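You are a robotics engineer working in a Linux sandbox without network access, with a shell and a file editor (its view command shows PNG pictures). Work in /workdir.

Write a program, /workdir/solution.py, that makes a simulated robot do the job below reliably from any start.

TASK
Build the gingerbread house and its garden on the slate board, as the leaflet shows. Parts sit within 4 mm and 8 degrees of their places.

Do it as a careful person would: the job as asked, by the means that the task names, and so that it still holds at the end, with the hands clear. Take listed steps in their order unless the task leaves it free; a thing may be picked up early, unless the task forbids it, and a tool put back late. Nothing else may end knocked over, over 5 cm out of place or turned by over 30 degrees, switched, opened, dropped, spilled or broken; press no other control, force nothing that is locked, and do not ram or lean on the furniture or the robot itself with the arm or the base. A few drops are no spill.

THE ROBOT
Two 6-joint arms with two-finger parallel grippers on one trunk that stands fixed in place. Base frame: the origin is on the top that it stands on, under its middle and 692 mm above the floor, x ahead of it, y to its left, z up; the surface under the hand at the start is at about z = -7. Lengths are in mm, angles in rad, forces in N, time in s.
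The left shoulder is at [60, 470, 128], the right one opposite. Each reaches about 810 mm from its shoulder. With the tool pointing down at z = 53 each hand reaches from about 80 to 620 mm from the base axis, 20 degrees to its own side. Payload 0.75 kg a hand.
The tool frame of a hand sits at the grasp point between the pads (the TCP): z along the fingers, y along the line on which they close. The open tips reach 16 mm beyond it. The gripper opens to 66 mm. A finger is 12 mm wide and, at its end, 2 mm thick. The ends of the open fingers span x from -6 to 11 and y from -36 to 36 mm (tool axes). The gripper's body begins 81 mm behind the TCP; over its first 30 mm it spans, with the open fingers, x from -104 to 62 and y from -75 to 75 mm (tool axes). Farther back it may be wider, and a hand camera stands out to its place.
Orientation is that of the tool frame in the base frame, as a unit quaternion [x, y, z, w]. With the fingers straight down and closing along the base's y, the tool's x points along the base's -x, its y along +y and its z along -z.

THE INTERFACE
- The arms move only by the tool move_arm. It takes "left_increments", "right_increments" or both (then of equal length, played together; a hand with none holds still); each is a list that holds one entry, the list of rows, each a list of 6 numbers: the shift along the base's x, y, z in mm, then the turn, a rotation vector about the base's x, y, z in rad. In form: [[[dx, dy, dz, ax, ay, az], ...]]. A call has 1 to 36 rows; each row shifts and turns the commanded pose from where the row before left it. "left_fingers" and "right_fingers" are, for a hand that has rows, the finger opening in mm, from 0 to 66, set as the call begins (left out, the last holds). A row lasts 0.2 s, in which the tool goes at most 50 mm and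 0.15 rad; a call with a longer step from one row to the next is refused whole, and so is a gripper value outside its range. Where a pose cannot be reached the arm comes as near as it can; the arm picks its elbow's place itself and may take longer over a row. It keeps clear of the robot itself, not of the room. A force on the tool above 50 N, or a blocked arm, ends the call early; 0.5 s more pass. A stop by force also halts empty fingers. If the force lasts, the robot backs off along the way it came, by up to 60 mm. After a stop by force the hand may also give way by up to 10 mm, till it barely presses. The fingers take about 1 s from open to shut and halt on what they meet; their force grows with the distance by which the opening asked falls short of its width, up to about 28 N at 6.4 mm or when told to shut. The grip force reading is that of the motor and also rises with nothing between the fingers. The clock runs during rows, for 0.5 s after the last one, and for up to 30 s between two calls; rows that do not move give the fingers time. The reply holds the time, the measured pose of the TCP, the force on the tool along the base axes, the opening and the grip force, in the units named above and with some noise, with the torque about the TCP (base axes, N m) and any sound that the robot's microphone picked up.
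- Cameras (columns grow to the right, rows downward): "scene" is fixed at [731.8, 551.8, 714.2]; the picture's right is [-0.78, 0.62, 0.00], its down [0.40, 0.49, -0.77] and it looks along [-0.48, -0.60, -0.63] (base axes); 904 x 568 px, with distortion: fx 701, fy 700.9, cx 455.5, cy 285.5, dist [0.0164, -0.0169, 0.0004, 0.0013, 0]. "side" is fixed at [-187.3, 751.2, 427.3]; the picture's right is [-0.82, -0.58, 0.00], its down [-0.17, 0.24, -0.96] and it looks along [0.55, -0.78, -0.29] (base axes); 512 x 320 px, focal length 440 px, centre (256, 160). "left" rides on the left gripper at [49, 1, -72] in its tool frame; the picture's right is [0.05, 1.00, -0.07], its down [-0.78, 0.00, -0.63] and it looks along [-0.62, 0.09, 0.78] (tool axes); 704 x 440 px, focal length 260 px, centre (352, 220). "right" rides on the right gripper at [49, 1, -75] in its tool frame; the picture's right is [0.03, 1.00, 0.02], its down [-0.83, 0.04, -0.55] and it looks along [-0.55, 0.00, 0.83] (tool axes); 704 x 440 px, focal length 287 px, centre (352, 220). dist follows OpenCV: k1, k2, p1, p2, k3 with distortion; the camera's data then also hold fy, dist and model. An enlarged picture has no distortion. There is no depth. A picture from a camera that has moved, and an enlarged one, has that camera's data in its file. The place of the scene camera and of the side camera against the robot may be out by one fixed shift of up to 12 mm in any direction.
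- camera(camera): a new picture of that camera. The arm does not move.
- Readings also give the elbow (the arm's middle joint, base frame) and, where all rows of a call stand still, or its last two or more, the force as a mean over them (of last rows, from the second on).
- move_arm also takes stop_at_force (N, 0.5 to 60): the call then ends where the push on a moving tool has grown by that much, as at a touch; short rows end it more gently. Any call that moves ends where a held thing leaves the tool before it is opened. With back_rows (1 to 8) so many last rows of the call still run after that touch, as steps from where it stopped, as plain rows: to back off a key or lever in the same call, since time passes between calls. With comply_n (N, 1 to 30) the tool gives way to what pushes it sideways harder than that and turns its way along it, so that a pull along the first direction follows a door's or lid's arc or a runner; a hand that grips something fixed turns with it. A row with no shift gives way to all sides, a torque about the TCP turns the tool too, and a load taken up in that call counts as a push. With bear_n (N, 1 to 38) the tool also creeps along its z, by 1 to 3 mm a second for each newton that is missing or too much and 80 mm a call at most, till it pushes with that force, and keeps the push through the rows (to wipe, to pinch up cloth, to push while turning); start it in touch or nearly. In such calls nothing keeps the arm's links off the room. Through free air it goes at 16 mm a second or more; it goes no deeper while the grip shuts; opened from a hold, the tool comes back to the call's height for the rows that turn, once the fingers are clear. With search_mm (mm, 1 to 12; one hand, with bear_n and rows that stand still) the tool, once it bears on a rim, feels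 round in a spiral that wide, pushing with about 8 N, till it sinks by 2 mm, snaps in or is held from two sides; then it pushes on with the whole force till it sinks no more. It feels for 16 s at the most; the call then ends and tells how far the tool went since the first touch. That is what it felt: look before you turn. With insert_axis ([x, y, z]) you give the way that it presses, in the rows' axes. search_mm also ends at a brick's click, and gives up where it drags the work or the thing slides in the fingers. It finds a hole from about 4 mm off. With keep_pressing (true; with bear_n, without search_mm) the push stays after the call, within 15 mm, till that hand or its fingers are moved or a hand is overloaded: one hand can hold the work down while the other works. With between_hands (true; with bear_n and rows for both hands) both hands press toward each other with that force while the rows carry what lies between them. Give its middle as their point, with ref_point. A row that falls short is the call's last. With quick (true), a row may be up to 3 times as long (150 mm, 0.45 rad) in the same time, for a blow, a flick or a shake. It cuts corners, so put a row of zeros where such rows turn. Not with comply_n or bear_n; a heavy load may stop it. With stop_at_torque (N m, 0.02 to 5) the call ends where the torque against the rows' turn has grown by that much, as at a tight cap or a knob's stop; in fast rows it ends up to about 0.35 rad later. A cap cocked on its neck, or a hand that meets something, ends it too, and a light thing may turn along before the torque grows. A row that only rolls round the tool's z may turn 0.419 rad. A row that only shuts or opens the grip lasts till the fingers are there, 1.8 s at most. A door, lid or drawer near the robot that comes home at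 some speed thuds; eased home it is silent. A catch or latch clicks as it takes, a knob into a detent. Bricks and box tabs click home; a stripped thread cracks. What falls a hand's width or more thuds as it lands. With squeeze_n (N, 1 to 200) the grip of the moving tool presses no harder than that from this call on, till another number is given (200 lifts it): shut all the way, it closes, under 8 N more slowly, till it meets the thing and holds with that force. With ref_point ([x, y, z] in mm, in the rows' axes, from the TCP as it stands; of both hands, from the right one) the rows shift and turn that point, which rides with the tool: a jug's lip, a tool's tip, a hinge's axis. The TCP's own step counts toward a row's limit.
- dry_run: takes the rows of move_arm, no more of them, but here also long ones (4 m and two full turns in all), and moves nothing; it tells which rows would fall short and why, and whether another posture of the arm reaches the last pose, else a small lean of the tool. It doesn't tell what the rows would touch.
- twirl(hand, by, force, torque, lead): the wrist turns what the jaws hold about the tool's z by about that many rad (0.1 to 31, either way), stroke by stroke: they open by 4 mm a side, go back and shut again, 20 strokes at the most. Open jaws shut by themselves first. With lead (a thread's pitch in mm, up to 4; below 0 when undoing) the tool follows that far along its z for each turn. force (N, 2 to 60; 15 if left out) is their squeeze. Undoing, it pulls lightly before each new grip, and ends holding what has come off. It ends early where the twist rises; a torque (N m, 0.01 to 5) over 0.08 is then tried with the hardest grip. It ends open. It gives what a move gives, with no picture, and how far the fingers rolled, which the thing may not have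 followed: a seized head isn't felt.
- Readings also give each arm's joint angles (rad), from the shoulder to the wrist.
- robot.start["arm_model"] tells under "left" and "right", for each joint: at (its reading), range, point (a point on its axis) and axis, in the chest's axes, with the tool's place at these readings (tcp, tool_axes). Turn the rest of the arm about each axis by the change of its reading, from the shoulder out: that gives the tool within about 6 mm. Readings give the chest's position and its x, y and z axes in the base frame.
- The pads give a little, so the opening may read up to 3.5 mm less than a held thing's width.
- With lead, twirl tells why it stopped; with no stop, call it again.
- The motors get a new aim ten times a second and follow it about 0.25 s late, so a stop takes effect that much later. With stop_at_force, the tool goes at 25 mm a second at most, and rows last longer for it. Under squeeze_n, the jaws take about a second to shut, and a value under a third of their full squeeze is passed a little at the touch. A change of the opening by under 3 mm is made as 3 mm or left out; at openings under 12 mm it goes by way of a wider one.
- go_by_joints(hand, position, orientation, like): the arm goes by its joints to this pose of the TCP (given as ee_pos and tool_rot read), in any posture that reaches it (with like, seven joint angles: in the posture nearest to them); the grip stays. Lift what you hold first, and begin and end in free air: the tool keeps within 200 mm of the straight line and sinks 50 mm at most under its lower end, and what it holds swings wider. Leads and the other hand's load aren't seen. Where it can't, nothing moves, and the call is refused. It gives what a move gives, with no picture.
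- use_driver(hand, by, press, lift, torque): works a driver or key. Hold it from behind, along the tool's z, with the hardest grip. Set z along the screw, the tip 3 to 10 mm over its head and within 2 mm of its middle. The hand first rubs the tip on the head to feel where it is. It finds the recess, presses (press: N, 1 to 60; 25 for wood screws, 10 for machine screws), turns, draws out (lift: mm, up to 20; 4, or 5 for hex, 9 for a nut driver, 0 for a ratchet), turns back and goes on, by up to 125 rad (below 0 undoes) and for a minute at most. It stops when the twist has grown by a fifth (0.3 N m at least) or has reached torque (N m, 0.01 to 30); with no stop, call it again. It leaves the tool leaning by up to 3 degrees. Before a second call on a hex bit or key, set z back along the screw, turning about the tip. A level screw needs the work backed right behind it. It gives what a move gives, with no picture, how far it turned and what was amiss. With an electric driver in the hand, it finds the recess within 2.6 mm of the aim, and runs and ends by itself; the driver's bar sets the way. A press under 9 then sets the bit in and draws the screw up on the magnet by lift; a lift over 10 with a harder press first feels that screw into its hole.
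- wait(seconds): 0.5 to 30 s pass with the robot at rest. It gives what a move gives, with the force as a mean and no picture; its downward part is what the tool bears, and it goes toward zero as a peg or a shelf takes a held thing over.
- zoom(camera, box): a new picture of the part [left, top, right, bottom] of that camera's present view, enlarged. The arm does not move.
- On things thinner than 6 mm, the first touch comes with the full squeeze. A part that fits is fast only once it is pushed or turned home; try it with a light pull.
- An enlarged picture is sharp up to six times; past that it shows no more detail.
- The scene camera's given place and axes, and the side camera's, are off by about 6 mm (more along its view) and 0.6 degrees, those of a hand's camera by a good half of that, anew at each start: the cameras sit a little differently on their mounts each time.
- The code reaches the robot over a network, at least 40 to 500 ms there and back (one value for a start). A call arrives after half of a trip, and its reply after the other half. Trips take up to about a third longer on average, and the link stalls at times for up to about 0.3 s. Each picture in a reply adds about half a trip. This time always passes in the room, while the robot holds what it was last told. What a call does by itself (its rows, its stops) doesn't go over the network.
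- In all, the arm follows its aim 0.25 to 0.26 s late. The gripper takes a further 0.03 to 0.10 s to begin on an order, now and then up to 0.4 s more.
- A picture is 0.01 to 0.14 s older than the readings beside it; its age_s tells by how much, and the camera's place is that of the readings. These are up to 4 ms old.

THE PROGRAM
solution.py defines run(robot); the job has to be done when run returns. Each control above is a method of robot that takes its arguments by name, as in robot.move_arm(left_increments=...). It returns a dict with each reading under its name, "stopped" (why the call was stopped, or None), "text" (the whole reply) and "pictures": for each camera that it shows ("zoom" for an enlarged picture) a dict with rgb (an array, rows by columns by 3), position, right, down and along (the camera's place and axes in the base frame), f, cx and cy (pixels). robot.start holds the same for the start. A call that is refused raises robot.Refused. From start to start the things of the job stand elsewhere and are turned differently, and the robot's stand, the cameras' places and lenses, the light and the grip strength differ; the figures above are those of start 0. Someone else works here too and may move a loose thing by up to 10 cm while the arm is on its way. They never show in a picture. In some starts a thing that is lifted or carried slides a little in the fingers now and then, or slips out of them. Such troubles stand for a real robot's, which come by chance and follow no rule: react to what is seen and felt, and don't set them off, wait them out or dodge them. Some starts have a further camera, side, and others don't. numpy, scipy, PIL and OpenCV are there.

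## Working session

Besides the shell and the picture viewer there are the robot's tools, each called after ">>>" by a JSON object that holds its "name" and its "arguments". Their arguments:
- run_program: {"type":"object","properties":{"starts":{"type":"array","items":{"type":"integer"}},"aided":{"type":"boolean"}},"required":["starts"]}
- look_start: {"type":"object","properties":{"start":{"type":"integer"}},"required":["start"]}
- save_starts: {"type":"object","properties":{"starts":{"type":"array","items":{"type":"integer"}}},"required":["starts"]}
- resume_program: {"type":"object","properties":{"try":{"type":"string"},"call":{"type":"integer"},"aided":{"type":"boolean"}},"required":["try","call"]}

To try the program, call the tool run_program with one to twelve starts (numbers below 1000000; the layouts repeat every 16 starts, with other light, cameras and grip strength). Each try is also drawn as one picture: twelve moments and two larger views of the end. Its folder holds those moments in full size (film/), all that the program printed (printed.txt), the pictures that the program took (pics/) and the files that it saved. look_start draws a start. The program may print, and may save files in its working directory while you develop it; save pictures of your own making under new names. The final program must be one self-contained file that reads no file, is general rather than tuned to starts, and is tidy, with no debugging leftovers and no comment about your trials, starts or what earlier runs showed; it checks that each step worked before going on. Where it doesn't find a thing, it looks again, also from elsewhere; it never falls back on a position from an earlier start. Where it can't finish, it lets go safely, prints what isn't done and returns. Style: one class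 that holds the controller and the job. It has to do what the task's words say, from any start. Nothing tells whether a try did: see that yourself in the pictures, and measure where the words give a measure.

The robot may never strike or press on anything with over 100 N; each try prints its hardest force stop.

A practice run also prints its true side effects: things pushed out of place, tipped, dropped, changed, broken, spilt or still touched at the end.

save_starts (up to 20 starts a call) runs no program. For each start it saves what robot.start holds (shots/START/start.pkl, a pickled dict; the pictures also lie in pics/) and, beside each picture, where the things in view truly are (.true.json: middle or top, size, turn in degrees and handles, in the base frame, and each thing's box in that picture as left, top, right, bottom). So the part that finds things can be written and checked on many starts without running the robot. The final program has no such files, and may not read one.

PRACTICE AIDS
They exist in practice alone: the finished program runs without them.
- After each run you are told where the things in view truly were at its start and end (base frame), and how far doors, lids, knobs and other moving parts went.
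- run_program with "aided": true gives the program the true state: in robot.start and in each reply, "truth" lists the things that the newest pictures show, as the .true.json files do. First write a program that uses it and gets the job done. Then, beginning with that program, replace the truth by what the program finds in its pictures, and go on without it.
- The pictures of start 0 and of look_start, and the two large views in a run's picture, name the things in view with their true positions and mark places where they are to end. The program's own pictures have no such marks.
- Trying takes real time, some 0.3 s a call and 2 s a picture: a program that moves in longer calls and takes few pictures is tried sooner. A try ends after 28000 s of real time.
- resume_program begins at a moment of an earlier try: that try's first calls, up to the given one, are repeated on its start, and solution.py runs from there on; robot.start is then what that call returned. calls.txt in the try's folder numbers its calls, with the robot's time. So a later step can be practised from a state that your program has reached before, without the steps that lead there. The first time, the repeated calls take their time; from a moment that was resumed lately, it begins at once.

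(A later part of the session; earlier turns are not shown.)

```bash
cd /workdir && cat src/50_see.py src/80_plan.py
```

```text
    # ------------------------------------------------------------------------------------------ seeing

    def snap(self, name, points=None, rim=25):
        """A picture from a camera, enlarged onto the points if any are given; None if it can't see them."""
        camera = self.cameras[name]
        pose = self.lens_pose(camera)
        low, high = np.zeros(2), camera.size
        if points is not None:
            pixels, depth = project(Record(pose=pose, f=camera.f, centre=camera.centre), points)
            if not in_frame(camera, pixels, depth).any():
                return None
            half = np.maximum(np.ptp(pixels, axis=0) / 2 + rim * camera.f / max(depth.mean(), 50), camera.size / 12)
            half = camera.size * min((half / camera.size).max(), 0.5)
            middle = np.clip((pixels.min(0) + pixels.max(0)) / 2, half, camera.size - half)
            low, high = middle - half, middle + half
        data = self.robot.zoom(camera=name, box=[int(round(v)) for v in (*low, *high)])["pictures"]["zoom"]
        return self.develop(camera, data)

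    def develop(self, camera, data):
        rgb = cv2.GaussianBlur(np.asarray(data["rgb"], np.float32), (0, 0), 0.7)
        return Record(camera=camera, rgb=rgb, tones=tones(rgb), f=data["f"],
                      centre=np.array([data["cx"], data["cy"]]) - 0.5, size=np.array(rgb.shape[1::-1]),
                      q=camera.arm.q if camera.arm else None, stands=self.stands(), pose=self.lens_pose(camera))

    def locate(self, pictures):
        """Brings the poses from which the pictures were taken up to date with the state."""
        for picture in pictures:
            picture.pose = self.lens_pose(picture.camera, picture.q)

    def stands(self):
        return [(arm, arm.q, arm.gap) for arm in self.arms]

    def behind_robot(self, eye, points, stands):
        """Which of the points the arms hide from the eye."""
        hidden = np.zeros(len(points), bool)
        for arm, q, gap in stands:
            back = inverse(self.links(arm, q))
            eyes, ends = carry(back, eye), carry(back, points)
            own = length(eyes[5]) < 110
            for link, planes in LINK_SOLIDS[:5] if own else LINK_SOLIDS:
                hidden |= crosses(planes, eyes[link], ends[link], 5)
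            for side, planes in FINGER_SOLIDS:
                aside = Y * side * gap / 2
                hidden |= crosses(planes, eyes[5] - aside, ends[5] - aside, 1.2 if own else 2.5)
        return hidden

    def first_hits(self, eye, points):
        """How far behind each point the eye's ray meets a thing (below 0: before it), and its stuff."""
        first, stuff = np.full(len(points), np.inf), np.full(len(points), TABLE)
        for thing in self.things:
            back = inverse(self.model(thing))
            at, met = shape_hits(thing.shape, carry(back, eye), (points - eye) @ back[:3, :3].T)
            first, stuff = np.minimum(at, first), np.where(at < first, met, stuff)
        return (first - 1) * length(points - eye), stuff

    def edge_points(self, thing, eye, samples):
        """Where these samples of the thing's edges show from the eye, and their normals across the view.
        A normal leads out of the thing, or at a crease away from the face that looks upwards."""
        model = self.model(thing)
        point, along, first, second = np.moveaxis(thing.shape.edges[samples] @ model[:3, :3].T / self.scale, 1, 0)
        point = point * self.scale + model[:3, 3]
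        view = unit(point - eye)
        crease = dot(first, view) * dot(second, view) > 0
        outward = np.where(crease[:, None], np.sign(first - second)[:, 2:] * (second - first), first + second)
        normal = unit(np.cross(along, view))
        normal *= np.sign(dot(normal, outward))[:, None]
        corner = (first + second) / (1 + dot(first, second))[:, None]
        bulge = np.where(crease[:, None], unit(corner), normal) - corner
        return point + thing.shape.bevel[samples, None] * self.scale * bulge, normal

    def outlines(self, picture, things, most=140):
        """For each of the things, the samples of its edges that should stand out in the picture."""
        eye, drafts = picture.pose[:3, 3], []
        for thing in things:
            model = self.model(thing)
            point, along, first, second = np.moveaxis(thing.shape.edges, 1, 0)
            view, up = unit(point - carry(inverse(model), eye)), unit(model[2, :3])
            shown = np.array([dot(first, view), dot(second, view)])
            rise = np.array([first @ up, second @ up])
            lit = ((rise > 0.6) & (shown < -0.25)).any(0) & np.isin(thing.shape.stuff, (GINGER, WOOD))
            crease = lit & (shown < -0.2).all(0) & (rise.min(0) < 0.3)
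            pixels, depth = project(picture, carry(model, point))
            samples = np.flatnonzero(((shown[0] * shown[1] < 0) | crease) & (np.abs(dot(along, view)) < 0.95)
                                     & in_frame(picture, pixels, depth) & (depth < 2.2 * picture.f))
            limit = most * (2 + 3 * (len(thing.shape.solids) > 1))
            if len(samples) > limit:
                samples = samples[np.linspace(0, len(samples) - 1, limit).astype(int)]
            if len(samples):
                drafts.append((thing, samples, crease[samples], lit[samples], *self.edge_points(thing, eye, samples)))
        if not drafts:
            return []
        beside = np.concatenate([point + 1.2 * normal * ~crease[:, None] for _, _, crease, _, point, normal in drafts])
        gaps, stuffs = self.first_hits(eye, beside)
        gaps[self.behind_robot(eye, beside, picture.stands)] = -np.inf
        cuts, found = np.cumsum([len(draft[1]) for draft in drafts])[:-1], []
        for draft, gap, behind in zip(drafts, np.split(gaps, cuts), np.split(stuffs, cuts)):
            thing, samples, crease, lit, point, normal = draft
            stuff = thing.shape.stuff[samples]
            step = crease | (lit & (behind == stuff) & (gap > 3))
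            cues = np.where(step, LIT, CUES[stuff, behind])
            kept = (cues != NO_CUE) & (gap > np.where(stuff == CLIP, 2, -2))
            if kept.sum() >= 4:
                found.append(Record(thing=thing, picture=picture, samples=samples[kept], cues=cues[kept],
                                    points=point[kept], normals=normal[kept]))
        return found

    def linearise(self, track):
        """Works out how the track's points move across their normals, in pixels, as the state changes."""
        picture = track.picture
        track.pixels, depth = project(picture, track.points)
        flat = (track.normals @ picture.pose[:3, :3])[:, :2]
        track.across, track.grain = unit(flat), picture.f / depth
        gain = track.normals * (track.grain / length(flat))[:, None]
        track.rows = np.c_[gain, np.cross(track.points, gain), dot(gain, track.points)]
        track.motion = self.thing_motion(track.thing) - self.lens_motion(picture)
        track.state = self.state

    def fuse(self, pictures, things):
        """Fits the state to the things' outlines in the pictures. Each thing is left with the count of its
        edge samples that should show and the share that did; things that don't match are left out."""
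        self.locate(pictures)
        tracks = [track for picture in pictures for track in self.outlines(picture, things)]
        prior = self.state
        for thing in things:
            thing.shown, thing.matched = 0, 0.0
        while tracks:
            covariance = self.settle_tracks(pictures, tracks)
            for thing in things:
                hits = [track.hits for track in tracks if track.thing is thing]
                if hits:
                    thing.shown, thing.matched = sum(map(len, hits)), np.concatenate(hits).mean()
            for picture in pictures:
                hits = [track.hits for track in tracks if track.picture is picture]
                picture.matched = np.concatenate([[0]] + hits).mean()
            sound = [track for track in tracks if track.picture.camera.arm or track.picture.matched > 0.55]
            if len(sound) == len(tracks):
                sound = [track for track in tracks if track.thing.matched > 0.4]
            if len(sound) == len(tracks):
                self.covariance = covariance
                break
            tracks, self.state = sound, prior
        self.locate(pictures)
        return tracks

    def settle_tracks(self, pictures, tracks):
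        """Draws the outlines onto the edges near them, with an ever narrower reach."""
        prior = self.state
        for breadths in np.geomspace(1.3, 0.06, 9).reshape(3, 3):
            self.locate(pictures)
            for track in tracks:
                self.gather_edges(track, breadths[0])
            for breadth in breadths:
                for track in tracks:
                    self.weigh_edges(track, breadth)
                self.state, covariance = self.correct(prior, tracks)
        return covariance

    def gather_edges(self, track, breadth):
        """Collects the picture's edges near the track, as far out as the doubt about its place calls for."""
        track.points, track.normals = self.edge_points(track.thing, track.picture.pose[:3, 3], track.samples)
        self.linearise(track)
        doubt = track.motion @ self.covariance @ track.motion.T
        track.doubt = np.minimum(np.sqrt(np.abs(dot(track.rows @ doubt, track.rows))), 16)
        track.noise = np.hypot(0.45, 0.15 * track.grain)
        reach = (2.2 * breadth * track.doubt + 3 * track.noise).max() + 1
        track.where, track.fit = edge_candidates(track.picture, track.pixels, track.across, track.cues, reach)

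    def weigh_edges(self, track, breadth):
        """Lets those edges vote, by their nearness, for the offset of each of the track's points."""
        width = np.hypot(1.5 * track.noise, breadth * track.doubt)
        expected = track.rows @ (track.motion @ (self.state - track.state))
        votes = track.fit * np.exp(-0.5 * ((track.where - expected[:, None]) / width[:, None]) ** 2)
        total = votes.sum(1)
        track.offsets, track.hits = dot(votes, track.where) / (total + 1e-12), total > 0.12
        track.weights = total / (total + 0.15) * (1.5 / width) ** 2 / (1 + len(total) / 40)

    def outline_scores(self, tracks, motions, width):
        """For each rigid motion of the tracks' outlines, the summed contrast across them."""
        total = np.zeros(len(motions))
        for track in tracks:
            picture = track.picture
            reach = np.maximum(width, 1.3 * length(track.points - picture.pose[:3, 3]) / picture.f)[:, None]
            lens = np.c_[np.eye(3)[:, :2] * picture.f, np.r_[picture.centre, 1]] @ inverse(picture.pose)[:3]
            views = (lens @ motions).astype(np.float32).reshape(-1, 4)
            pixels = []
            for points in (track.points - reach * track.normals, track.points + reach * track.normals):
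                seen = (views @ np.c_[points, np.ones(len(points))].T.astype(np.float32)).reshape(len(motions), 3, -1)
                pixels.append(np.moveaxis(seen[:, :2] / np.maximum(seen[:, 2:], 1), 1, -1))
            total += contrast(picture, *pixels, track.cues).sum(1)
        return total

    def search(self, things, pictures, frame, spread, count=1200):
        """The rigid motion of the things, within about this spread along and about the frame's axes, that
        lays their outlines best on the pictures; and the mean contrast there."""
        tracks = [track for picture in pictures for track in self.outlines(picture, things, 25 + 60 // len(things))]
        if not tracks:
            return np.eye(4), 0.0
        tries = self.random.uniform(-1, 1, (count, 6))
        tries *= np.abs(tries) * spread
        tries[0] = 0
        for width, share in ((3.0, 0.15), (2.2, 0.08), (1.5, 0.04), (1.0, 0.02), (0.7, 0)):
            scores = self.outline_scores(tracks, frame @ twist(tries) @ inverse(frame), width)
            best = tries[np.argsort(-scores)[:10]]
            tries = np.r_[best, np.repeat(best, 18, 0) + self.random.normal(size=(180, 6)) * spread * share]
        return frame @ twist(best[0]) @ inverse(frame), scores.max() / sum(len(track.cues) for track in tracks)


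    # ---------------------------------------------------------------------------------------- planning

    def grips(self, shape):
        """The ways to hold a part: the tool's poses in its frame, their costs, and which pairs leave room
        for both hands at once. The second half are the first ones turned about the part's upright axis."""
        if not hasattr(shape, "grips"):
            pads, leans = np.insert(shape.holds, 1, 0, axis=1) * self.scale, np.radians(np.arange(-90, 91, 10))
            poses = (shift(pads)[:, None] @ turn(1, np.pi + leans) @ shift(-PAD)).reshape(-1, 4, 4)
            outline = carry(inverse(poses), shape.edges[:, 0] * self.scale) - PAD
            depth = (-outline[..., 2] * (np.abs(outline[..., 0]) < 9)).max(1)
            costs = (np.abs(pads[:, :1]) / 70 + 0.5 * leans ** 2).ravel() + np.exp(-depth / 12)
            fit = (depth < STANDOFF - 16) & (outline[..., 2].min(1) > -62)
            poses = np.r_[poses[fit], turn(2, np.pi) @ poses[fit]]
            hands = carry(poses, rim_balls(np.array(HAND_OUTLINE), 0, 30)[:, :3])
            apart = np.min([polygon_distance(self.hand_outline, carry(back, hands)) for back in inverse(poses)], -1)
            shape.grips = Record(poses=poses, costs=np.tile(costs[fit], 2), apart=np.minimum(apart, apart.T))
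        return shape.grips

    def strain(self, arm, tools, hand, spared=(), least=1.0):
        """The cost of going through tool poses, given by stage and by candidate: infinite where one is out of
        reach or leaves less than the least clearance, and raised where it comes near to that."""
        q = self.joints_for(arm, tools)
        room, costs = joint_room(q).min(0), np.full(tools.shape[1], np.inf)
        fit = (room > 0) & (np.ptp(q, axis=0).max(-1) < 1.5)
        if fit.any():
            hand = hand[fit] if hand.ndim == 3 else hand
            free = np.min([self.clearance(arm, stage[fit], hand, spared, alone=True) for stage in q], 0)
            costs[fit] = np.where(free > least, 2 * np.exp((least - free) / (3 + least)), np.inf)
        return costs + 1.5 * np.exp(-np.abs(room) / 0.1) + np.exp((0.36 - q[..., 2].min(0)) / 0.2)

    def pick_costs(self, arm, part):
        """For each grip, the cost of taking the part with it; a part in a hand has only the grip that it is in."""
        tools = self.pose(part) @ self.grips(part.shape).poses
        if part.arm:
            misses = length(step_between(tools, self.tool(arm)) * (1, 1, 1, 60, 60, 60))
            return np.where((misses == misses.min()) & (part.arm is arm), 0, np.inf)
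        top = self.lift_height(part)
        stages = [tools @ shift(-back * Z) for back in (0, 18, STANDOFF)]
        stages += [shift(up * Z) @ tools for up in (top / 2, top)]
        return self.strain(arm, np.array(stages), finger_balls(self.opening(part)), [part])

    def lift_height(self, part):
        return max(part.place.gates if part.place else (), default=12) * self.scale + 24

    def opening(self, part):
        return OPENING + (part.shape.high[1] - THICK / 2) * 2

    def site(self, place):
        return self.pose(place.on) @ self.sized(place.pose) if place.on else place.pose

    def retreat(self, tool, back, place):
        """The tool's pose, or poses, drawn back so far from a part that was let go at this place. A roof panel
        rests on the lower finger, which therefore leaves up the slope so as not to drag it aside."""
        if place and place.kind == "roof panel":
            uphill = np.cross(self.site(place)[:3, 0], tool[..., :3, 1])
            return shift(back * uphill * np.sign(uphill[..., 2:])) @ tool
        return tool @ shift(-back * Z)

    def place_costs(self, arm, place, part):
        """For each grip, the cost of setting the part down with it, and where against the place it is let go."""
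        grips = self.grips(part.shape).poses
        costs, ends = np.full(len(grips), np.inf), np.tile(np.eye(4), (len(grips), 1, 1))
        fingers = np.concatenate([finger_balls(self.opening(part) - less) for less in (7, 12)])
        for rank, end in enumerate(RELEASES.get(place.kind, [np.eye(4)])):
            tools = self.site(place) @ end @ grips
            top = max(place.gates, default=0) * self.scale + 28 - end[2, 3]
            stages = [self.retreat(tools, back, place) for back in (0, 18, STANDOFF)]
            stages += [shift(up * Z) @ tools for up in (top / 2, top)]
            cost = self.strain(arm, np.array(stages), fingers, [part]) + 0.25 * rank
            ends[cost < costs], costs = end, np.minimum(cost, costs)
        return costs, ends

    def plan(self, place, part):
        """The cheapest way of the part to its place, as a cost, a chain of (arm, grip) with a handover between
        each two, and the pose against the place at which the part is let go."""
        grips = self.grips(part.shape)
        count = len(grips.poses)
        busy = np.array([[np.inf if arm.held and arm.held is not part else 0] for arm in self.arms])
        costs, ends = map(np.array, zip(*(self.place_costs(arm, place, part) for arm in self.arms)))
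        turned = np.roll(costs, count // 2, 1)
        ends = np.where((turned < costs)[..., None, None], np.roll(ends, count // 2, 1) @ turn(2, np.pi), ends)
        handover = np.where(grips.apart > 5, 2.2 + 2 * np.exp((5 - grips.apart) / 4), np.inf)
        ahead = [np.minimum(costs, turned) + grips.costs + busy]  # by the count of handovers still to come
        for _ in range(2):
            ahead.append((handover + ahead[-1][::-1, None]).min(-1) + 0.6 * grips.costs + busy)
        total = np.array(ahead) + [self.pick_costs(arm, part) for arm in self.arms]
        left, side, grip = np.unravel_index(total.argmin(), total.shape)
        chain = [(self.arms[side], grip)]
        for later in ahead[:left][::-1]:
            side = 1 - side
            grip = (handover[grip] + later[side]).argmin()
            chain.append((self.arms[side], grip))
        return Record(cost=total.min(), place=place, part=part, chain=chain, end=ends[side, grip])

    def meeting(self, giver, grip):
        """The giver's joint readings at which the other hand can take its part with this grip."""
        part, taker = giver.held, self.other(giver)
        held = inverse(self.pose(part)) @ self.tool(giver)
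        down, across = unit(held[:3, 2] + grip[:3, 2]), unit(grip[:3, 2] - held[:3, 2]) * giver.side
        middle = shift((held[:3, 3] + grip[:3, 3]) / 2)
        middle[:3, :3] = np.c_[np.cross(down, across), across, -down]
        spots = self.random.uniform((190, -120, 170, -0.5, -1.2, -0.7), (460, 120, 330, 0.5, 0.4, 0.7), (400, 6))
        poses = twist(spots) @ inverse(middle)
        costs = self.strain(giver, np.array([poses @ held, poses @ held @ shift(-STANDOFF * Z)]),
                            self.hand_balls(OPENING, part, inverse(held)), least=12)
        costs += self.strain(taker, np.array([poses @ grip, poses @ grip @ shift(-STANDOFF * Z)]),
                             finger_balls(OPENING), least=12)
        if not np.isfinite(costs.min()):
            raise RuntimeError("no room to hand the %s over" % part.kind)
        return self.joints_for(giver, poses[(costs + 0.4 * np.abs(spots[:, 4])).argmin()] @ held)

    def viewpoint(self, arm, points, facing, groups, taken=()):
        """The few joint readings from which the arm's camera best sees each group of things about these points.
        It should look along the direction facing, or against it, and not as in the pictures already taken."""
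        camera, middle = self.cameras[arm.name], points.mean(0)
        nearest = 140 + 0.7 * length(points - middle).max()
        heading, dip, roll, distance = self.random.uniform((-np.pi, 0.2, -np.pi, nearest),
                                                           (np.pi, 1.4, np.pi, 520), (4000, 4)).T
        rays = shift(middle) @ turn(2, heading) @ turn(1, np.pi / 2 + dip) @ shift(-np.outer(distance, Z))
        q = self.joints_for(arm, rays @ turn(2, roll) @ turn(0, -0.25) @ inverse(camera.mount))
        worth = (2 * np.minimum(np.abs(rays[:, :3, 2] @ facing), 0.7) - distance / 250
                 - length((q - arm.q) * JOINT_REACH) / 900)
        for picture in taken:
            worth -= np.exp(-length(unit(middle - picture.pose[:3, 3]) - rays[:, :3, 2]) / 0.4)
        best = np.flatnonzero(joint_room(q) > 0.05)
        best = best[np.argsort(-worth[best])[:250]]
        best = best[self.clearance(arm, q[best], finger_balls(WIDE)) > 22][:36:3]
        if not len(best):
            raise RuntimeError("no view for the %s hand" % arm.name)
        other = self.other(arm)
        for i in best:
            view = Record(pose=self.lens_pose(camera, q[i]), f=camera.f * 2, centre=camera.centre * 2,
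                          size=camera.size * 2, stands=[(arm, q[i], WIDE), (other, other.q, other.gap)])
            for group in groups:
                shown = [track.points for track in self.outlines(view, group)] + [np.zeros((0, 3))]
                worth[i] += np.log(8 + (cdist(np.concatenate(shown), points).min(1) < 40).sum())
        return q[best[np.argsort(-worth[best])[:4]]]
```

```bash
cd /workdir && cat src/70_move.py
```

```text
    # ------------------------------------------------------------------------------------------ moving

    def aim(self, arm, q, effort):
        """The command that holds these joint readings with this effort, but for the arm's own lead."""
        return self.as_read(arm, q + np.clip(effort, -joint_slack(q), joint_slack(q)) - SAG * joint_loads(q))

    def rows_for(self, arm, way):
        """The rows that lead through these joint readings, with each joint's friction taken up."""
        rows, sense = [], np.zeros(6)
        for before, q in zip([arm.q, *way], way):
            sense = np.clip(sense + (q - before) / 0.002, -1, 1)
            aim = self.aim(arm, q, sense * joint_slack(q))
            aim = shift(aim[:3, 3]) @ twist(arm.lead) @ shift(-aim[:3, 3]) @ aim
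            row = step_between(arm.command, aim)
            count = int(max(length(row[:3]) / 49, length(row[3:]) / 0.149)) + 1
            rows += [row / count] * count
            arm.command = aim
            arm.lead_doubt += length((q - before) * JOINT_REACH) / 250
        return np.array(rows)

    def play(self, moves, touching=False, **options):
        """Runs the rows of one arm or of both together. Unless it may be touching something, an arm learns
        how far its command has to lead it. Raises RuntimeError if an arm was stopped."""
        count = max(len(rows) for _, rows in moves)
        padded = {arm.name + "_increments": np.pad(rows, ((0, count - len(rows)), (0, 0))) for arm, rows in moves}
        for first in range(0, count, 36):
            batch = {key: [rows[first:first + 36].tolist()] for key, rows in padded.items()}
            reply = self.robot.move_arm(**batch, **options)
            halted = reply["stopped"] or "out of reach" in reply["text"]
            if halted:
                break
        for arm in self.arms:
            self.read(arm, reply)
        for arm, _ in moves:
            self.forget(arm.index[24:], JOINT_NOISE)
            if halted:
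                arm.command, arm.lead_doubt = self.as_read(arm, arm.q), 100.0
            if halted or not (touching or self.pressure(arm) > TOUCH):
                arm.lead_doubt /= arm.lead_doubt + 1
                arm.lead += arm.lead_doubt * (step_between(self.aim(arm, arm.q, arm.effort), arm.command) - arm.lead)
        if halted:
            raise RuntimeError("an arm was stopped: %s" % (reply["stopped"] or "out of reach"))
        if not touching and any(self.pressure(arm) > 2.5 * TOUCH for arm, _ in moves):
            raise RuntimeError("an arm came down on something")

    def lever(self, arm):
        return length(link_frames(arm.q)[5, :2, 3])

    def pressure(self, arm):
        """How hard the hand presses down, from the shoulder's torque beyond its friction."""
        return (arm.effort - joint_slack(arm.q))[1] * STIFFNESS[1] * 1000 / self.lever(arm)

    def set_fingers(self, arm, opening):
        """Opens the fingers so far, or at 0 shuts them gently, and waits till they are at rest."""
        for _ in range(4):
            gap = arm.gap
            if abs(gap - opening) > 2:
                self.play([(arm, np.zeros((1, 6)))], True, squeeze_n=200 if gap > 13 < opening else SQUEEZE,
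                          **{arm.name + "_fingers": opening})
            if abs(arm.gap - gap) < 1:
                break

    def paced(self, arm, nodes, pace=42.0):
        """Joint readings along straight lines through the nodes, a row apart, with a soft start and end."""
        fine = np.concatenate([np.linspace(a, b, 40) for a, b in zip([arm.q, *nodes], nodes)])
        poses = self.as_read(arm, fine)
        steps = step_between(poses[:-1], poses[1:])
        gone = np.r_[0, np.cumsum(np.maximum(length(steps[:, :3]) / pace, length(steps[:, 3:]) / 0.145) + 1e-9)]
        ramp = np.arange(1, int(gone[-1]) + 4) / 3
        marks = np.cumsum(np.minimum(np.minimum(ramp, ramp[::-1]), 1))
        return np.stack([np.interp(marks / marks[-1] * gone[-1], gone, joint) for joint in fine.T], -1)

    def steer(self, arm, tool, touching=False):
        """Moves the tool straight towards this true pose; gives what is left of the way."""
        start = self.tool(arm)
        step = step_between(start, tool)
        count = int(max(length(step[:3]) / 7, length(step[3:]) / 0.08)) + 1
        way = self.joints_for(arm, blend(start, tool, np.arange(count + 1) / count))
        self.play([(arm, self.rows_for(arm, way[1:] + arm.q - way[0]))], touching)
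        return step_between(self.tool(arm), tool)

    def settle(self, arm, tool, tolerance, touching=False):
        """Steers the tool until it is within the tolerances along its own x, y and z, or bears on something."""
        for _ in range(4):
            left = step_between(self.tool(arm), tool)
            there = (np.abs(left[:3] @ tool[:3, :3]) < tolerance).all() and length(left[3:]) < 0.015
            if there or self.pressure(arm) > TOUCH:
                break
            self.steer(arm, tool, touching)

    def lower(self, arm, tool_at, start, end, boldness=1.0):
        """Lowers the tool from level to level, by strides that are harmless for the arm's stiffness at this
        reach. Tells whether it got to the end without being held up."""
        stride = boldness * np.clip(self.lever(arm) ** 2 / 50e3, 1.8, 3.6)
        for level in np.linspace(start, end, int(max(start - end, 0) / stride) + 2)[1:]:
            if all(self.pressure_after(arm, tool_at(level)) > 6.4 for _ in range(2)):
                return False
        return True

    def pressure_after(self, arm, tool):
        """Steers the tool; gives how hard it then presses, with each mm that it stays too high counted as 2 N."""
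        return -2 * self.steer(arm, tool, True)[2] + self.pressure(arm)

    # --------------------------------------------------------------------------------------- clearances

    def hand_balls(self, gap, part=None, seat=None):
        """Balls that fill the fingers, and outline the part that they hold at this seat."""
        balls = finger_balls(gap)
        if part is None:
            return balls
        rim = carry(seat, part.shape.rim[:, :3] * self.scale)
        load = np.concatenate([rim, np.broadcast_to(part.shape.rim[:, 3:], rim.shape[:-1] + (1,))], -1)
        return np.concatenate([np.broadcast_to(balls, rim.shape[:-2] + balls.shape), load], -2)

    def body(self, arm, q, hand=None):
        """The centres and radii of balls that fill the arm at these joint readings; its hand is as it is
        now unless other balls are given for it."""
        if hand is None:
            hand = self.hand_balls(arm.gap, arm.held, arm.held and inverse(self.tool(arm)) @ self.pose(arm.held))
        links = self.links(arm, q)
        frames = links[:, LINK_BALLS[:, 0].astype(int)]
        centres = (frames[..., :3, :3] @ LINK_BALLS[:, 1:4, None])[..., 0] + frames[..., :3, 3]
        radii = np.r_[LINK_BALLS[:, 4] + 3, hand.reshape(-1, *hand.shape[-2:])[0, :, 3]]
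        return np.concatenate([centres, carry(links[:, 5], hand[..., :3])], 1), radii

    def room_at(self, points):
        """How far the points are from what the map holds."""
        cells = (points - np.r_[MAP_LOW, self.table + ROOM_CELL / 2]) / ROOM_CELL
        mapped = ndimage.map_coordinates(self.room, np.moveaxis(cells, -1, 0), order=1, mode="nearest")
        return np.minimum(mapped, MAP_HIGH[1] + 60 - np.abs(points[..., 1]))

    def clearance(self, arm, q, hand=None, spared=(), alone=False):
        """How far the arm keeps from everything but the spared things, at each of these joint readings.
        Unless it is alone, that includes the other arm and the postures which that arm has claimed."""
        centres, radii = self.body(arm, q, hand)
        free = np.minimum(centres[..., 2] - self.table, self.room_at(centres))
        own = length(centres[:, FIRST_HAND:, None] - centres[:, None, :FIRST_FOREARM]) - radii[:FIRST_FOREARM]
        free[:, FIRST_HAND:] = np.minimum(free[:, FIRST_HAND:], own.min(-1))
        reach = np.broadcast_to(radii + 40, free.shape)
        for thing in self.things:
            if thing.arm is None and not among(thing, spared):
                near = length(centres - self.middle(thing)) < length(thing.shape.high - thing.shape.middle) + reach
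                local = carry(inverse(self.model(thing)), centres[near])
                free[near] = np.minimum(free[near], shape_distance(thing.shape, local, reach[near]) * self.scale)
        if not alone:
            other = self.other(arm)
            stands, widths = self.body(other, np.r_[[other.q], other.claim])
            for stand in stands:
                free = np.minimum(free, (cdist(centres.reshape(-1, 3), stand) - widths).min(1).reshape(free.shape))
        return np.minimum((free - radii)[:, FIRST_MOVING:].min(1), 45)

    def crowded(self, arm, q):
        """Whether the other arm leaves this one too little room at these joint readings."""
        return self.clearance(arm, q[None])[0] < min(self.clearance(arm, q[None], alone=True)[0] - 1, BERTH)

    def high_postures(self, arm, count):
        """Random joint readings with the hand well above the table."""
        places = self.random.uniform((150, -120, 190), (480, 520, 360), (count, 3)) * (1, arm.side, 1)
        outward = np.arctan2(places[:, 1] - arm.shoulder[1, 3], places[:, 0] - arm.shoulder[0, 3])
        lean, roll = self.random.uniform((0, -2.6), (1.0, 2.6), (count, 2)).T
        q = self.joints_for(arm, shift(places) @ turn(2, outward) @ turn(1, np.pi - lean) @ turn(2, roll))
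        return q[joint_room(q) > 0.05]

    def route(self, arm, goal, alone=False, care=0.75):
        """The corners of a clear path to these joint readings, or None."""
        ends = np.array([arm.q, goal])
        tools = self.links(arm, ends)[:, 5]
        near = [shift(up * Z) @ tools @ shift(-back * Z) for up in (0, 30, 70, 120, 180) for back in (0, 40, 90)][1:]
        raised = [ends - (0, angle, 0, 0, 0, 0) for angle in (0.2, 0.4)]
        near = np.concatenate([self.joints_for(arm, np.concatenate(near))] + raised)
        far = self.high_postures(arm, 40)
        far[::2, 5] = ends[:, 5].mean()
        nodes = np.r_[ends, near[joint_room(near) > 0], far[joint_room(far) > 0]]
        free = self.clearance(arm, nodes, alone=alone)
        kept = (free > min(free[:2].min() + 2, BERTH) * care / 0.75) | (np.arange(len(nodes)) < 2)
        nodes, free = nodes[kept], free[kept]
        spans = cdist(nodes * JOINT_REACH, nodes * JOINT_REACH)
        costs, checked = spans + 25, set()
        for _ in range(150):
            before = dijkstra(costs, indices=0, return_predecessors=True)[1]
            if before[1] < 0:
                break
            path = [1]
            while path[0]:
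                path.insert(0, before[path[0]])
            for a, b in set(zip(path, path[1:])) - checked:
                shares = np.linspace(0, 1, int(spans[a, b] / 12) + 3)
                way = nodes[a] + np.outer(shares, nodes[b] - nodes[a])
                needed = np.minimum(free[a] + 0.06 * spans[a, b] * shares, free[b] + 0.06 * spans[a, b] * shares[::-1])
                needed = np.minimum(np.minimum(care * needed, needed) - 1, BERTH)
                if joint_room(way).min() < min(0, joint_room(ends).min()) or (
                        self.clearance(arm, way, alone=alone) < needed)[1:-1].any():
                    costs[a, b] = costs[b, a] = np.inf
                    break
                checked.add((a, b))
            else:
                return nodes[path[1:]]
        return self.route(arm, goal, alone, care / 2) if care > 0.5 else None

    def travel(self, arm, *goals, meeting=False):
        """Takes the arm to the first of these joint readings that it can get to. Unless they are to meet,
        the other arm makes way if it has to."""
        for goal in goals:
            if meeting or not self.crowded(arm, goal):
                nodes = self.route(arm, goal)
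                if nodes is not None:
                    break
        else:
            nodes = None if meeting else self.route(arm, goals[0], alone=True)
            if nodes is None:
                raise RuntimeError("no clear way for the %s arm" % arm.name)
            self.make_way(self.other(arm), self.paced(arm, nodes)[::-2])
        self.play([(arm, self.rows_for(arm, self.paced(arm, nodes)))])

    def approach(self, arm, tools, meeting=False):
        """Takes the tool to the first of these poses, with the other arm clear of all of them."""
        postures = self.joints_for(arm, np.array(tools))
        other, arm.claim = self.other(arm), postures
        crowded = self.crowded(other, other.q)
        arm.claim = postures[:0]
        if crowded and not meeting:
            self.make_way(other, postures)
        self.travel(arm, postures[0], meeting=meeting)
        return postures

    def make_way(self, arm, postures):
        """Moves the arm clear of these postures of the other one."""
        other = self.other(arm)
        claim, other.claim = other.claim, np.r_[other.claim, postures]
        spots = np.r_[[arm.q], self.high_postures(arm, 200)]
        costs = length((spots - arm.q) * JOINT_REACH) - 30 * self.clearance(arm, spots)
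        other.claim = claim[:0]
        nodes = next((nodes for nodes in (self.route(arm, spot) for spot in spots[np.argsort(costs)[:4]])
                      if nodes is not None), None)
        other.claim = claim
        if nodes is None:
            raise RuntimeError("the %s arm can't make way" % arm.name)
        if length(nodes[-1] - arm.q):
            self.play([(arm, self.rows_for(arm, self.paced(arm, nodes)))])
```

```bash
cd /workdir && cat src/60_find.py
```

```text
    # ----------------------------------------------------------------------------------------- finding

    def find_board(self, pictures):
        """Finds the board by its clips, and fits the arms' and cameras' errors to where they show."""
        clips = self.board.shape.clips
        matches = [match_clips(picture, clips, self.table + SLAB + 6) for picture in pictures]
        matches = [match for match in matches if match]
        groups = [[b for b in matches if abs(a.place - b.place) < 130 and abs(np.angle(a.factor / b.factor)) < 0.4]
                  for a in matches]
        matches = max(groups, key=lambda group: sum(len(match.found) for match in group), default=[])
        if sum(len(match.found) for match in matches) < 10:
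            return False
        place, factor = np.mean([(match.place, match.factor) for match in matches], 0)
        self.put(self.board, shift((place.real, place.imag, self.table)) @ turn(2, np.angle(factor)), ON_TABLE)
        self.loosen(self.board.index, ON_TABLE[1])
        prior = self.state
        for tolerance in (100, 30, 10, 5, 3, 3):
            tracks = []
            self.locate(pictures)
            for match in matches:
                picture = match.picture
                points = np.repeat(carry(self.model(self.board), clips[match.found]), 2, 0)
                axes = np.tile(picture.pose[:3, :2].T, (len(match.found), 1))
                track = Record(thing=self.board, picture=picture, points=points,
                               normals=unit(np.cross(axes, points - picture.pose[:3, 3])))
                self.linearise(track)
                track.offsets = dot(np.repeat(match.pixels, 2, 0) - track.pixels, track.across)
                track.weights = 0.25 / (1 + (track.offsets / tolerance) ** 2)
                tracks.append(track)
            self.state, covariance = self.correct(prior, tracks)
        self.covariance = covariance
        self.fuse_each([match.picture for match in matches], [self.board])
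        self.locate(pictures)
        return True

    def find_camera(self, camera):
        """Works out how a fixed camera truly sits, from the known things in its view."""
        things = [thing for thing in self.things if thing.shape.stuff.any()]
        picture = self.snap(camera.name, self.outline_points(self.board), 110)
        if picture:
            motion, _ = self.search(things, [picture], picture.pose, 3.5 * CAMERA_ERRORS * (0, 0, 1, 1, 1, 1), 5000)
            camera.mount = inverse(motion) @ picture.pose
            self.forget(camera.index, CAMERA_ERRORS * (0.2, 0.2, 1, 0.1, 0.1, 1))
            lever = np.cross(np.eye(3), carry(inverse(camera.mount), self.middle(self.board)))
            orbit = np.r_[-lever.T, np.eye(3)] * CAMERA_ERRORS[3]
            self.covariance[np.ix_(camera.index, camera.index)] += orbit @ orbit.T
            camera.sound = bool(self.fuse([picture], things)) and self.matches(things) > 150

    def find_again(self, thing, pictures):
        """Looks for a known thing, with all that it carries, near to where it was."""
        if not self.knows(thing):
            return False
        pose, views = self.pose(thing), self.best_views(pictures, thing, 6)
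        motion, score = self.search([thing] + self.riders(thing), views, pose, 2 * ON_TABLE[1], 4000)
        if score > 0.4:
            self.put(thing, motion @ pose, ON_TABLE)
        return score > 0.4

    def fuse_each(self, pictures, things):
        """Fuses pictures that were taken at different stands of the arms."""
        for picture in pictures:
            self.fuse([picture], things)
            for arm in self.arms:
                self.forget(arm.index[24:], JOINT_NOISE)

    def unhidden(self, picture):
        """A mask, eight times coarser than the picture, of where no arm is in the way."""
        if not hasattr(picture, "clear"):
            pixels = np.stack(np.meshgrid(*(np.arange(0, n + 8, 8) for n in picture.size)), -1)
            rays = np.insert((pixels - picture.centre) / picture.f, 2, 1, axis=-1).reshape(-1, 3)
            hidden = self.behind_robot(picture.pose[:3, 3], carry(picture.pose, 3000 * rays), picture.stands)
            picture.clear = ~ndimage.binary_dilation(hidden.reshape(pixels.shape[:2]))
        return picture.clear

    def level_map(self, pictures, images, cell, height):
        """The mean of the images over a level grid at this height, from those pictures that see it."""
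        points, total, count = map_points(cell, self.table + height), 0.1, 0.4
        for picture, image in zip(pictures, images):
            pixels, depth = project(picture, points)
            seen = in_frame(picture, pixels, depth, 1) & pick(self.unhidden(picture), pixels / 8)
            total, count = total + seen * pick(image, pixels), count + seen
        return (total / count).astype(np.float32)

    def likely_poses(self, layers, cell, reach, turns, count):
        """The level poses at which templates fit their maps best. Each layer is a map and a function that
        gives the signed distance of points (x, y) from the thing's section at that height."""
        span = np.arange(-(reach // cell), reach // cell + 1) * cell
        grid = np.stack(np.meshgrid(span, span, indexing="ij"), -1)
        scores = []
        for yaw in turns:
            score = 0
            for image, section in layers:
                distance = section(grid @ turn(2, yaw)[:2, :2])
                inside, around = distance <= 0, (distance > 3) & (distance < 18)
                kernel = inside / max(inside.sum(), 1) - 0.6 * around / around.sum()
                score = score + cv2.filter2D(image, -1, kernel.astype(np.float32), borderType=cv2.BORDER_CONSTANT)
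            scores.append(score / len(layers))
        scores = np.array(scores)
        peaks = np.argwhere((scores == ndimage.maximum_filter(scores, (5, 9, 9), mode="wrap")) & (scores > 0.25))
        peaks = peaks[np.argsort(-scores[tuple(peaks.T)])[:count]]
        return [(scores[k, i, j], shift((*(MAP_LOW + (i * cell, j * cell)), self.table)) @ turn(2, turns[k]))
                for k, i, j in peaks]

    def find_rack(self, rack, pictures):
        """Finds a rack as a brown oblong of its size; whatever stands in it moves with it."""
        section = oblong(rack.shape.high[:2] * self.scale)
        images = [cv2.morphologyEx(brownness(picture, 0.3), cv2.MORPH_CLOSE, np.ones((7, 7))) for picture in pictures]
        layers = [(self.level_map(pictures, images, 5, height * self.scale) ** 2, section) for height in (3, RACK_TOP)]
        before = self.pose(rack) if self.riders(rack) else None
        others = [self.middle(other) for other in self.racks if other is not rack and self.knows(other)]
        results = []
        for fit, pose in self.likely_poses(layers, 5, 175, np.arange(36) * np.pi / 36, 8):
            if any(length(pose[:3, 3] - other) < 110 for other in others) or len(results) == 3:
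                continue
            if before is not None and pose[:3, 0] @ before[:3, 0] < 0:
                pose = pose @ turn(2, np.pi)
            self.put(rack, pose, ON_TABLE)
            motion, score = self.search([rack] + self.riders(rack), self.best_views(pictures, rack, 5), pose,
                                        (16, 16, 0, 0, 0, 0.1), 800)
            results.append((score + fit, score, motion @ pose))
        _, score, pose = max(results, key=lambda result: result[0], default=(0, 0, before))
        if pose is not None:
            self.put(rack, pose, ON_TABLE)
        return score > 0.2

    def knows(self, thing):
        return among(thing, self.things)

    def best_views(self, pictures, thing, count):
        """Those of the pictures that show the most of the thing."""
        points = carry(self.model(thing), self.random.uniform(thing.shape.low, thing.shape.high, (60, 3)))

        def worth(picture):
            pixels, depth = project(picture, points)
            seen = in_frame(picture, pixels, depth) & pick(self.unhidden(picture), pixels / 8)
            return (seen * np.minimum(picture.f / np.maximum(depth, 50), 1.5)).mean()
        return [picture for picture in sorted(pictures, key=worth, reverse=True)[:count] if worth(picture) > 0.1]

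    def read_rack(self, rack, parts, pictures):
        """Works out which of the parts stands in which slot of the rack, and where along it. Gives the
        lead of that reading over the next best one."""
        slots = [self.pose(rack) @ self.sized(shift((0, y, RACK_FLOOR))) for y in rack.shape.slots]
        kinds = sorted({part.kind for part in parts})
        standing_in = {}
        for _ in range(3):
            scores, poses = np.zeros((len(slots), len(parts))), {}
            for (i, base), kind in itertools.product(enumerate(slots), kinds):
                things, self.trial.shape = self.things, self.shapes[kind]
                self.things = [thing for thing in things if thing is not standing_in.get(i)
                               and (standing_in or thing.on is not rack)]
                self.put(self.trial, base, IN_SLOT)
                tracks = [track for picture in pictures for track in self.outlines(picture, [self.trial], 400)]
                self.things = things
                offsets = np.arange(-30, 30.1, 0.75)
                tries = base @ shift(np.outer(offsets, X))
                fits = self.outline_scores(tracks, tries @ inverse(base), 1.3) - 0.25 * np.abs(offsets)
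                poses[i, kind] = tries[fits.argmax()]
                scores[i, [part.kind == kind for part in parts]] = fits.max() - 0.35 * sum(len(t.cues) for t in tracks)
            rows, columns = linear_sum_assignment(-scores)
            settled = all(i in standing_in and standing_in[i].kind == parts[j].kind for i, j in zip(rows, columns))
            standing_in = {i: parts[j] for i, j in zip(rows, columns)}
            for i, part in standing_in.items():
                self.put(part, poses[i, part.kind], IN_SLOT, on=rack)
            if settled:
                break
        return min(scores[i, j] + scores[k, m] - scores[i, m] - scores[k, j] for (i, j), (k, m)
                   in itertools.combinations(zip(rows, columns), 2) if parts[j].kind != parts[m].kind)

    def find_candy(self, pictures):
        """Finds the candy stick as a strip of red and white stripes."""
        candy, section = self.candy, oblong(np.array([62, 5]) * self.scale)
        images = [stripiness(picture) for picture in pictures]
        results = []
        for lift in (0, 8, 18, 28):
            layer = self.level_map(pictures, images, 4, lift + CANDY_RADIUS), section
            for fit, pose in self.likely_poses([layer], 4, 88, np.arange(36) * np.pi / 36, 1):
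                propped = self.gap_around(candy, pose) < 0
                if propped or not lift:
                    results.append((fit, shift(lift * Z) @ pose, PROPPED if propped else LYING))
        if not results:
            return False
        _, pose, play = max(results, key=lambda result: result[0])
        pivot = candy.shape.middle * self.scale
        self.put(candy, pose, play, pivot=pivot)
        views = self.best_views(pictures, candy, 6)
        motion, score = self.search([candy], views, pose @ shift(pivot), play[1])
        self.put(candy, motion @ pose, play, pivot=pivot)
        self.fuse_each(views, [candy])
        return score > 0.3

    def gap_around(self, part, pose):
        """How far the part at this pose would keep from the other known things."""
        centres = carry(pose, part.shape.rim[:, :3] * self.scale)
        return min((self.distances(thing, centres) - part.shape.rim[:, 3]).min()
                   for thing in self.things if thing is not part)

    def known_mask(self, picture):
        """The pixels that known things take up."""
        mask = np.zeros(picture.size[::-1], np.uint8)
        for thing in self.things:
            pixels, depth = project(picture, carry(self.model(thing), thing.shape.edges[:, 0]))
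            if (depth > 30).any():
                cv2.fillConvexPoly(mask, cv2.convexHull(pixels[depth > 30].astype(np.int32)), 1)
        return cv2.dilate(mask, np.ones((9, 9))) > 0

    def find_leaflet(self, pictures):
        """Finds the leaflet on its stand by its grid of dark prints: its place, turn, lean and size."""
        self.remove(self.leaflet)
        around = np.array([(0, 0, 0), (-50, 0, -22), (50, 0, -22), (-48, 0, 24), (0, 0, -42)])
        spots = (np.array(PRINTS)[:, None] + around).reshape(-1, 3)
        shades = [np.where(self.known_mask(picture), np.nan, cv2.GaussianBlur(picture.tones[..., 1], (0, 0), 3.5))
                  for picture in pictures]

        def rate(tries):
            poses = shift(tries[:, :3]) @ turn(2, tries[:, 3]) @ turn(0, -tries[:, 4])
            points, scores = carry(poses, spots * tries[:, 5, None, None]), np.zeros(len(tries))
            for picture, shade in zip(pictures, shades):
                near = np.flatnonzero(in_frame(picture, *project(picture, points[:, ::3 * len(around)])).any(1))
                pixels, depth = project(picture, points[near].reshape(-1, len(PRINTS), len(around), 3))
                seen = (in_frame(picture, pixels, depth) & pick(self.unhidden(picture), pixels / 8)).all(-1)
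                light = pick(shade, pixels)
                darker = (light[..., 1:].min(-1) + light[..., 1:].mean(-1)) / 2 - light[..., 0]
                scores[near] += np.nansum(seen * np.clip(np.tanh(darker) - 0.2, -0.3, 1), 1)
            return scores

        tries = self.random.uniform((300, -600, self.table, -2.5, 0.4, 0.93),
                                    (760, 600, self.table, -0.65, 0.4, 1.1), (60000, 6))
        for share in np.geomspace(1, 0.15, 14):
            scores = np.concatenate([rate(some) for some in np.array_split(tries, len(tries) // 5000 + 1)])
            best = tries[np.argsort(-scores)[:int(100 * share ** 2) + 8]]
            noise = self.random.normal(size=(25 * len(best), 6)) * (18, 18, 0, 0.08, 0.05, 0.04) * share
            tries = np.r_[best, np.repeat(best, 25, 0) + noise]
        if scores.max() > 6:
            self.leaflet.shape = leaflet_shape(best[0, 4], best[0, 5] / self.scale)
            self.put(self.leaflet, shift(best[0, :3]) @ turn(2, best[0, 3]), ON_TABLE)

    def find_rest(self, pictures):
        """Finds the small wooden rest that came with the candy stick."""
        self.remove(self.rest)
        section = oblong(self.rest.shape.high[:2] * self.scale - 2)
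        images = [brownness(picture, 0.3) * ~self.known_mask(picture) for picture in pictures]
        low = self.level_map(pictures, images, 4, 8) - self.level_map(pictures, images, 4, 70)
        for fit, pose in self.likely_poses([(low, section)], 4, 68, np.arange(24) * np.pi / 24, 1):
            if fit > 0.42:
                self.put(self.rest, pose, ON_TABLE)

    def map_room(self, pictures):
        """Maps whatever else stands on the table: that is where the ground is neither bare nor under a known
        thing. The wary map takes all of it to be tall; the lean one leaves out what the cameras see through."""
        ground = map_points(ROOM_CELL, self.table)
        heights = (np.arange(60) + 0.5) * ROOM_CELL
        cells = (ground[:, :, None] + np.outer(heights[heights < TALLEST], Z)).astype(np.float32)
        apart = np.full(ground.shape[:2], np.inf)
        for thing in self.things:
            local = carry(inverse(self.model(thing)), ground + Z * (self.middle(thing)[2] - self.table))
            apart = np.minimum(apart, np.maximum(thing.shape.low - local, local - thing.shape.high).max(-1))
        plain, empty = np.zeros((2,) + cells.shape[:3])
        for picture in pictures:
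            patches, known = bare_patches(picture), self.known_mask(picture)
            pixels, depth = project(picture, ground[(apart > 12) & (apart < 36)])
            beside_things = pick(patches, pixels[in_frame(picture, pixels, depth)])
            of_table = np.bincount(beside_things, minlength=patches.max() + 1) > 25
            pixels, depth = project(picture, cells)
            seen = in_frame(picture, pixels, depth, 1) & pick(self.unhidden(picture), pixels / 8)
            plain += seen * pick(np.where(known, 0.3, np.where(patches > 0, 1, -0.4)), pixels)
            empty += seen * pick(np.where(known, 0.5, np.where(of_table[patches] & (patches > 0), 1, -0.25)), pixels)
        plates = (ground[..., 0] < 180) & (np.abs(ground[..., 1]) > 325)
        post = length(ground[..., :2] - (-7, 0)) < 56
        unknown = (apart > 14) & ~ndimage.binary_dilation(plates | post, iterations=4)
        footing = ndimage.binary_opening((plain[..., :3].mean(-1) < 0) & unknown, np.ones((3, 3)))
        footing = ndimage.binary_dilation(footing, iterations=2) & unknown
        filled = ndimage.binary_opening(footing[..., None] & (empty < 0.2), np.ones((2, 2, 2)))
        joined = ndimage.binary_dilation(filled, iterations=2)
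        rooted = ndimage.binary_propagation(filled & (cells[..., 2] < 40), mask=joined)
        pole = length(ground[..., None, :2] - np.outer(10 - 0.266 * heights, X[:2])) < 22
        self.rooms = []
        for skyline in (footing * TALLEST, ((filled & rooted) * (cells[..., 2] - self.table)).max(-1), 0):
            skyline = skyline + 10.0 * plates + 105.0 * post
            skyline[:, [0, -1]] = TALLEST
            distances = ndimage.distance_transform_edt((heights > skyline[..., None]) & ~pole)
            self.rooms.append((distances.astype(np.float32) - 0.5) * ROOM_CELL)
        self.room = self.rooms[0]
```

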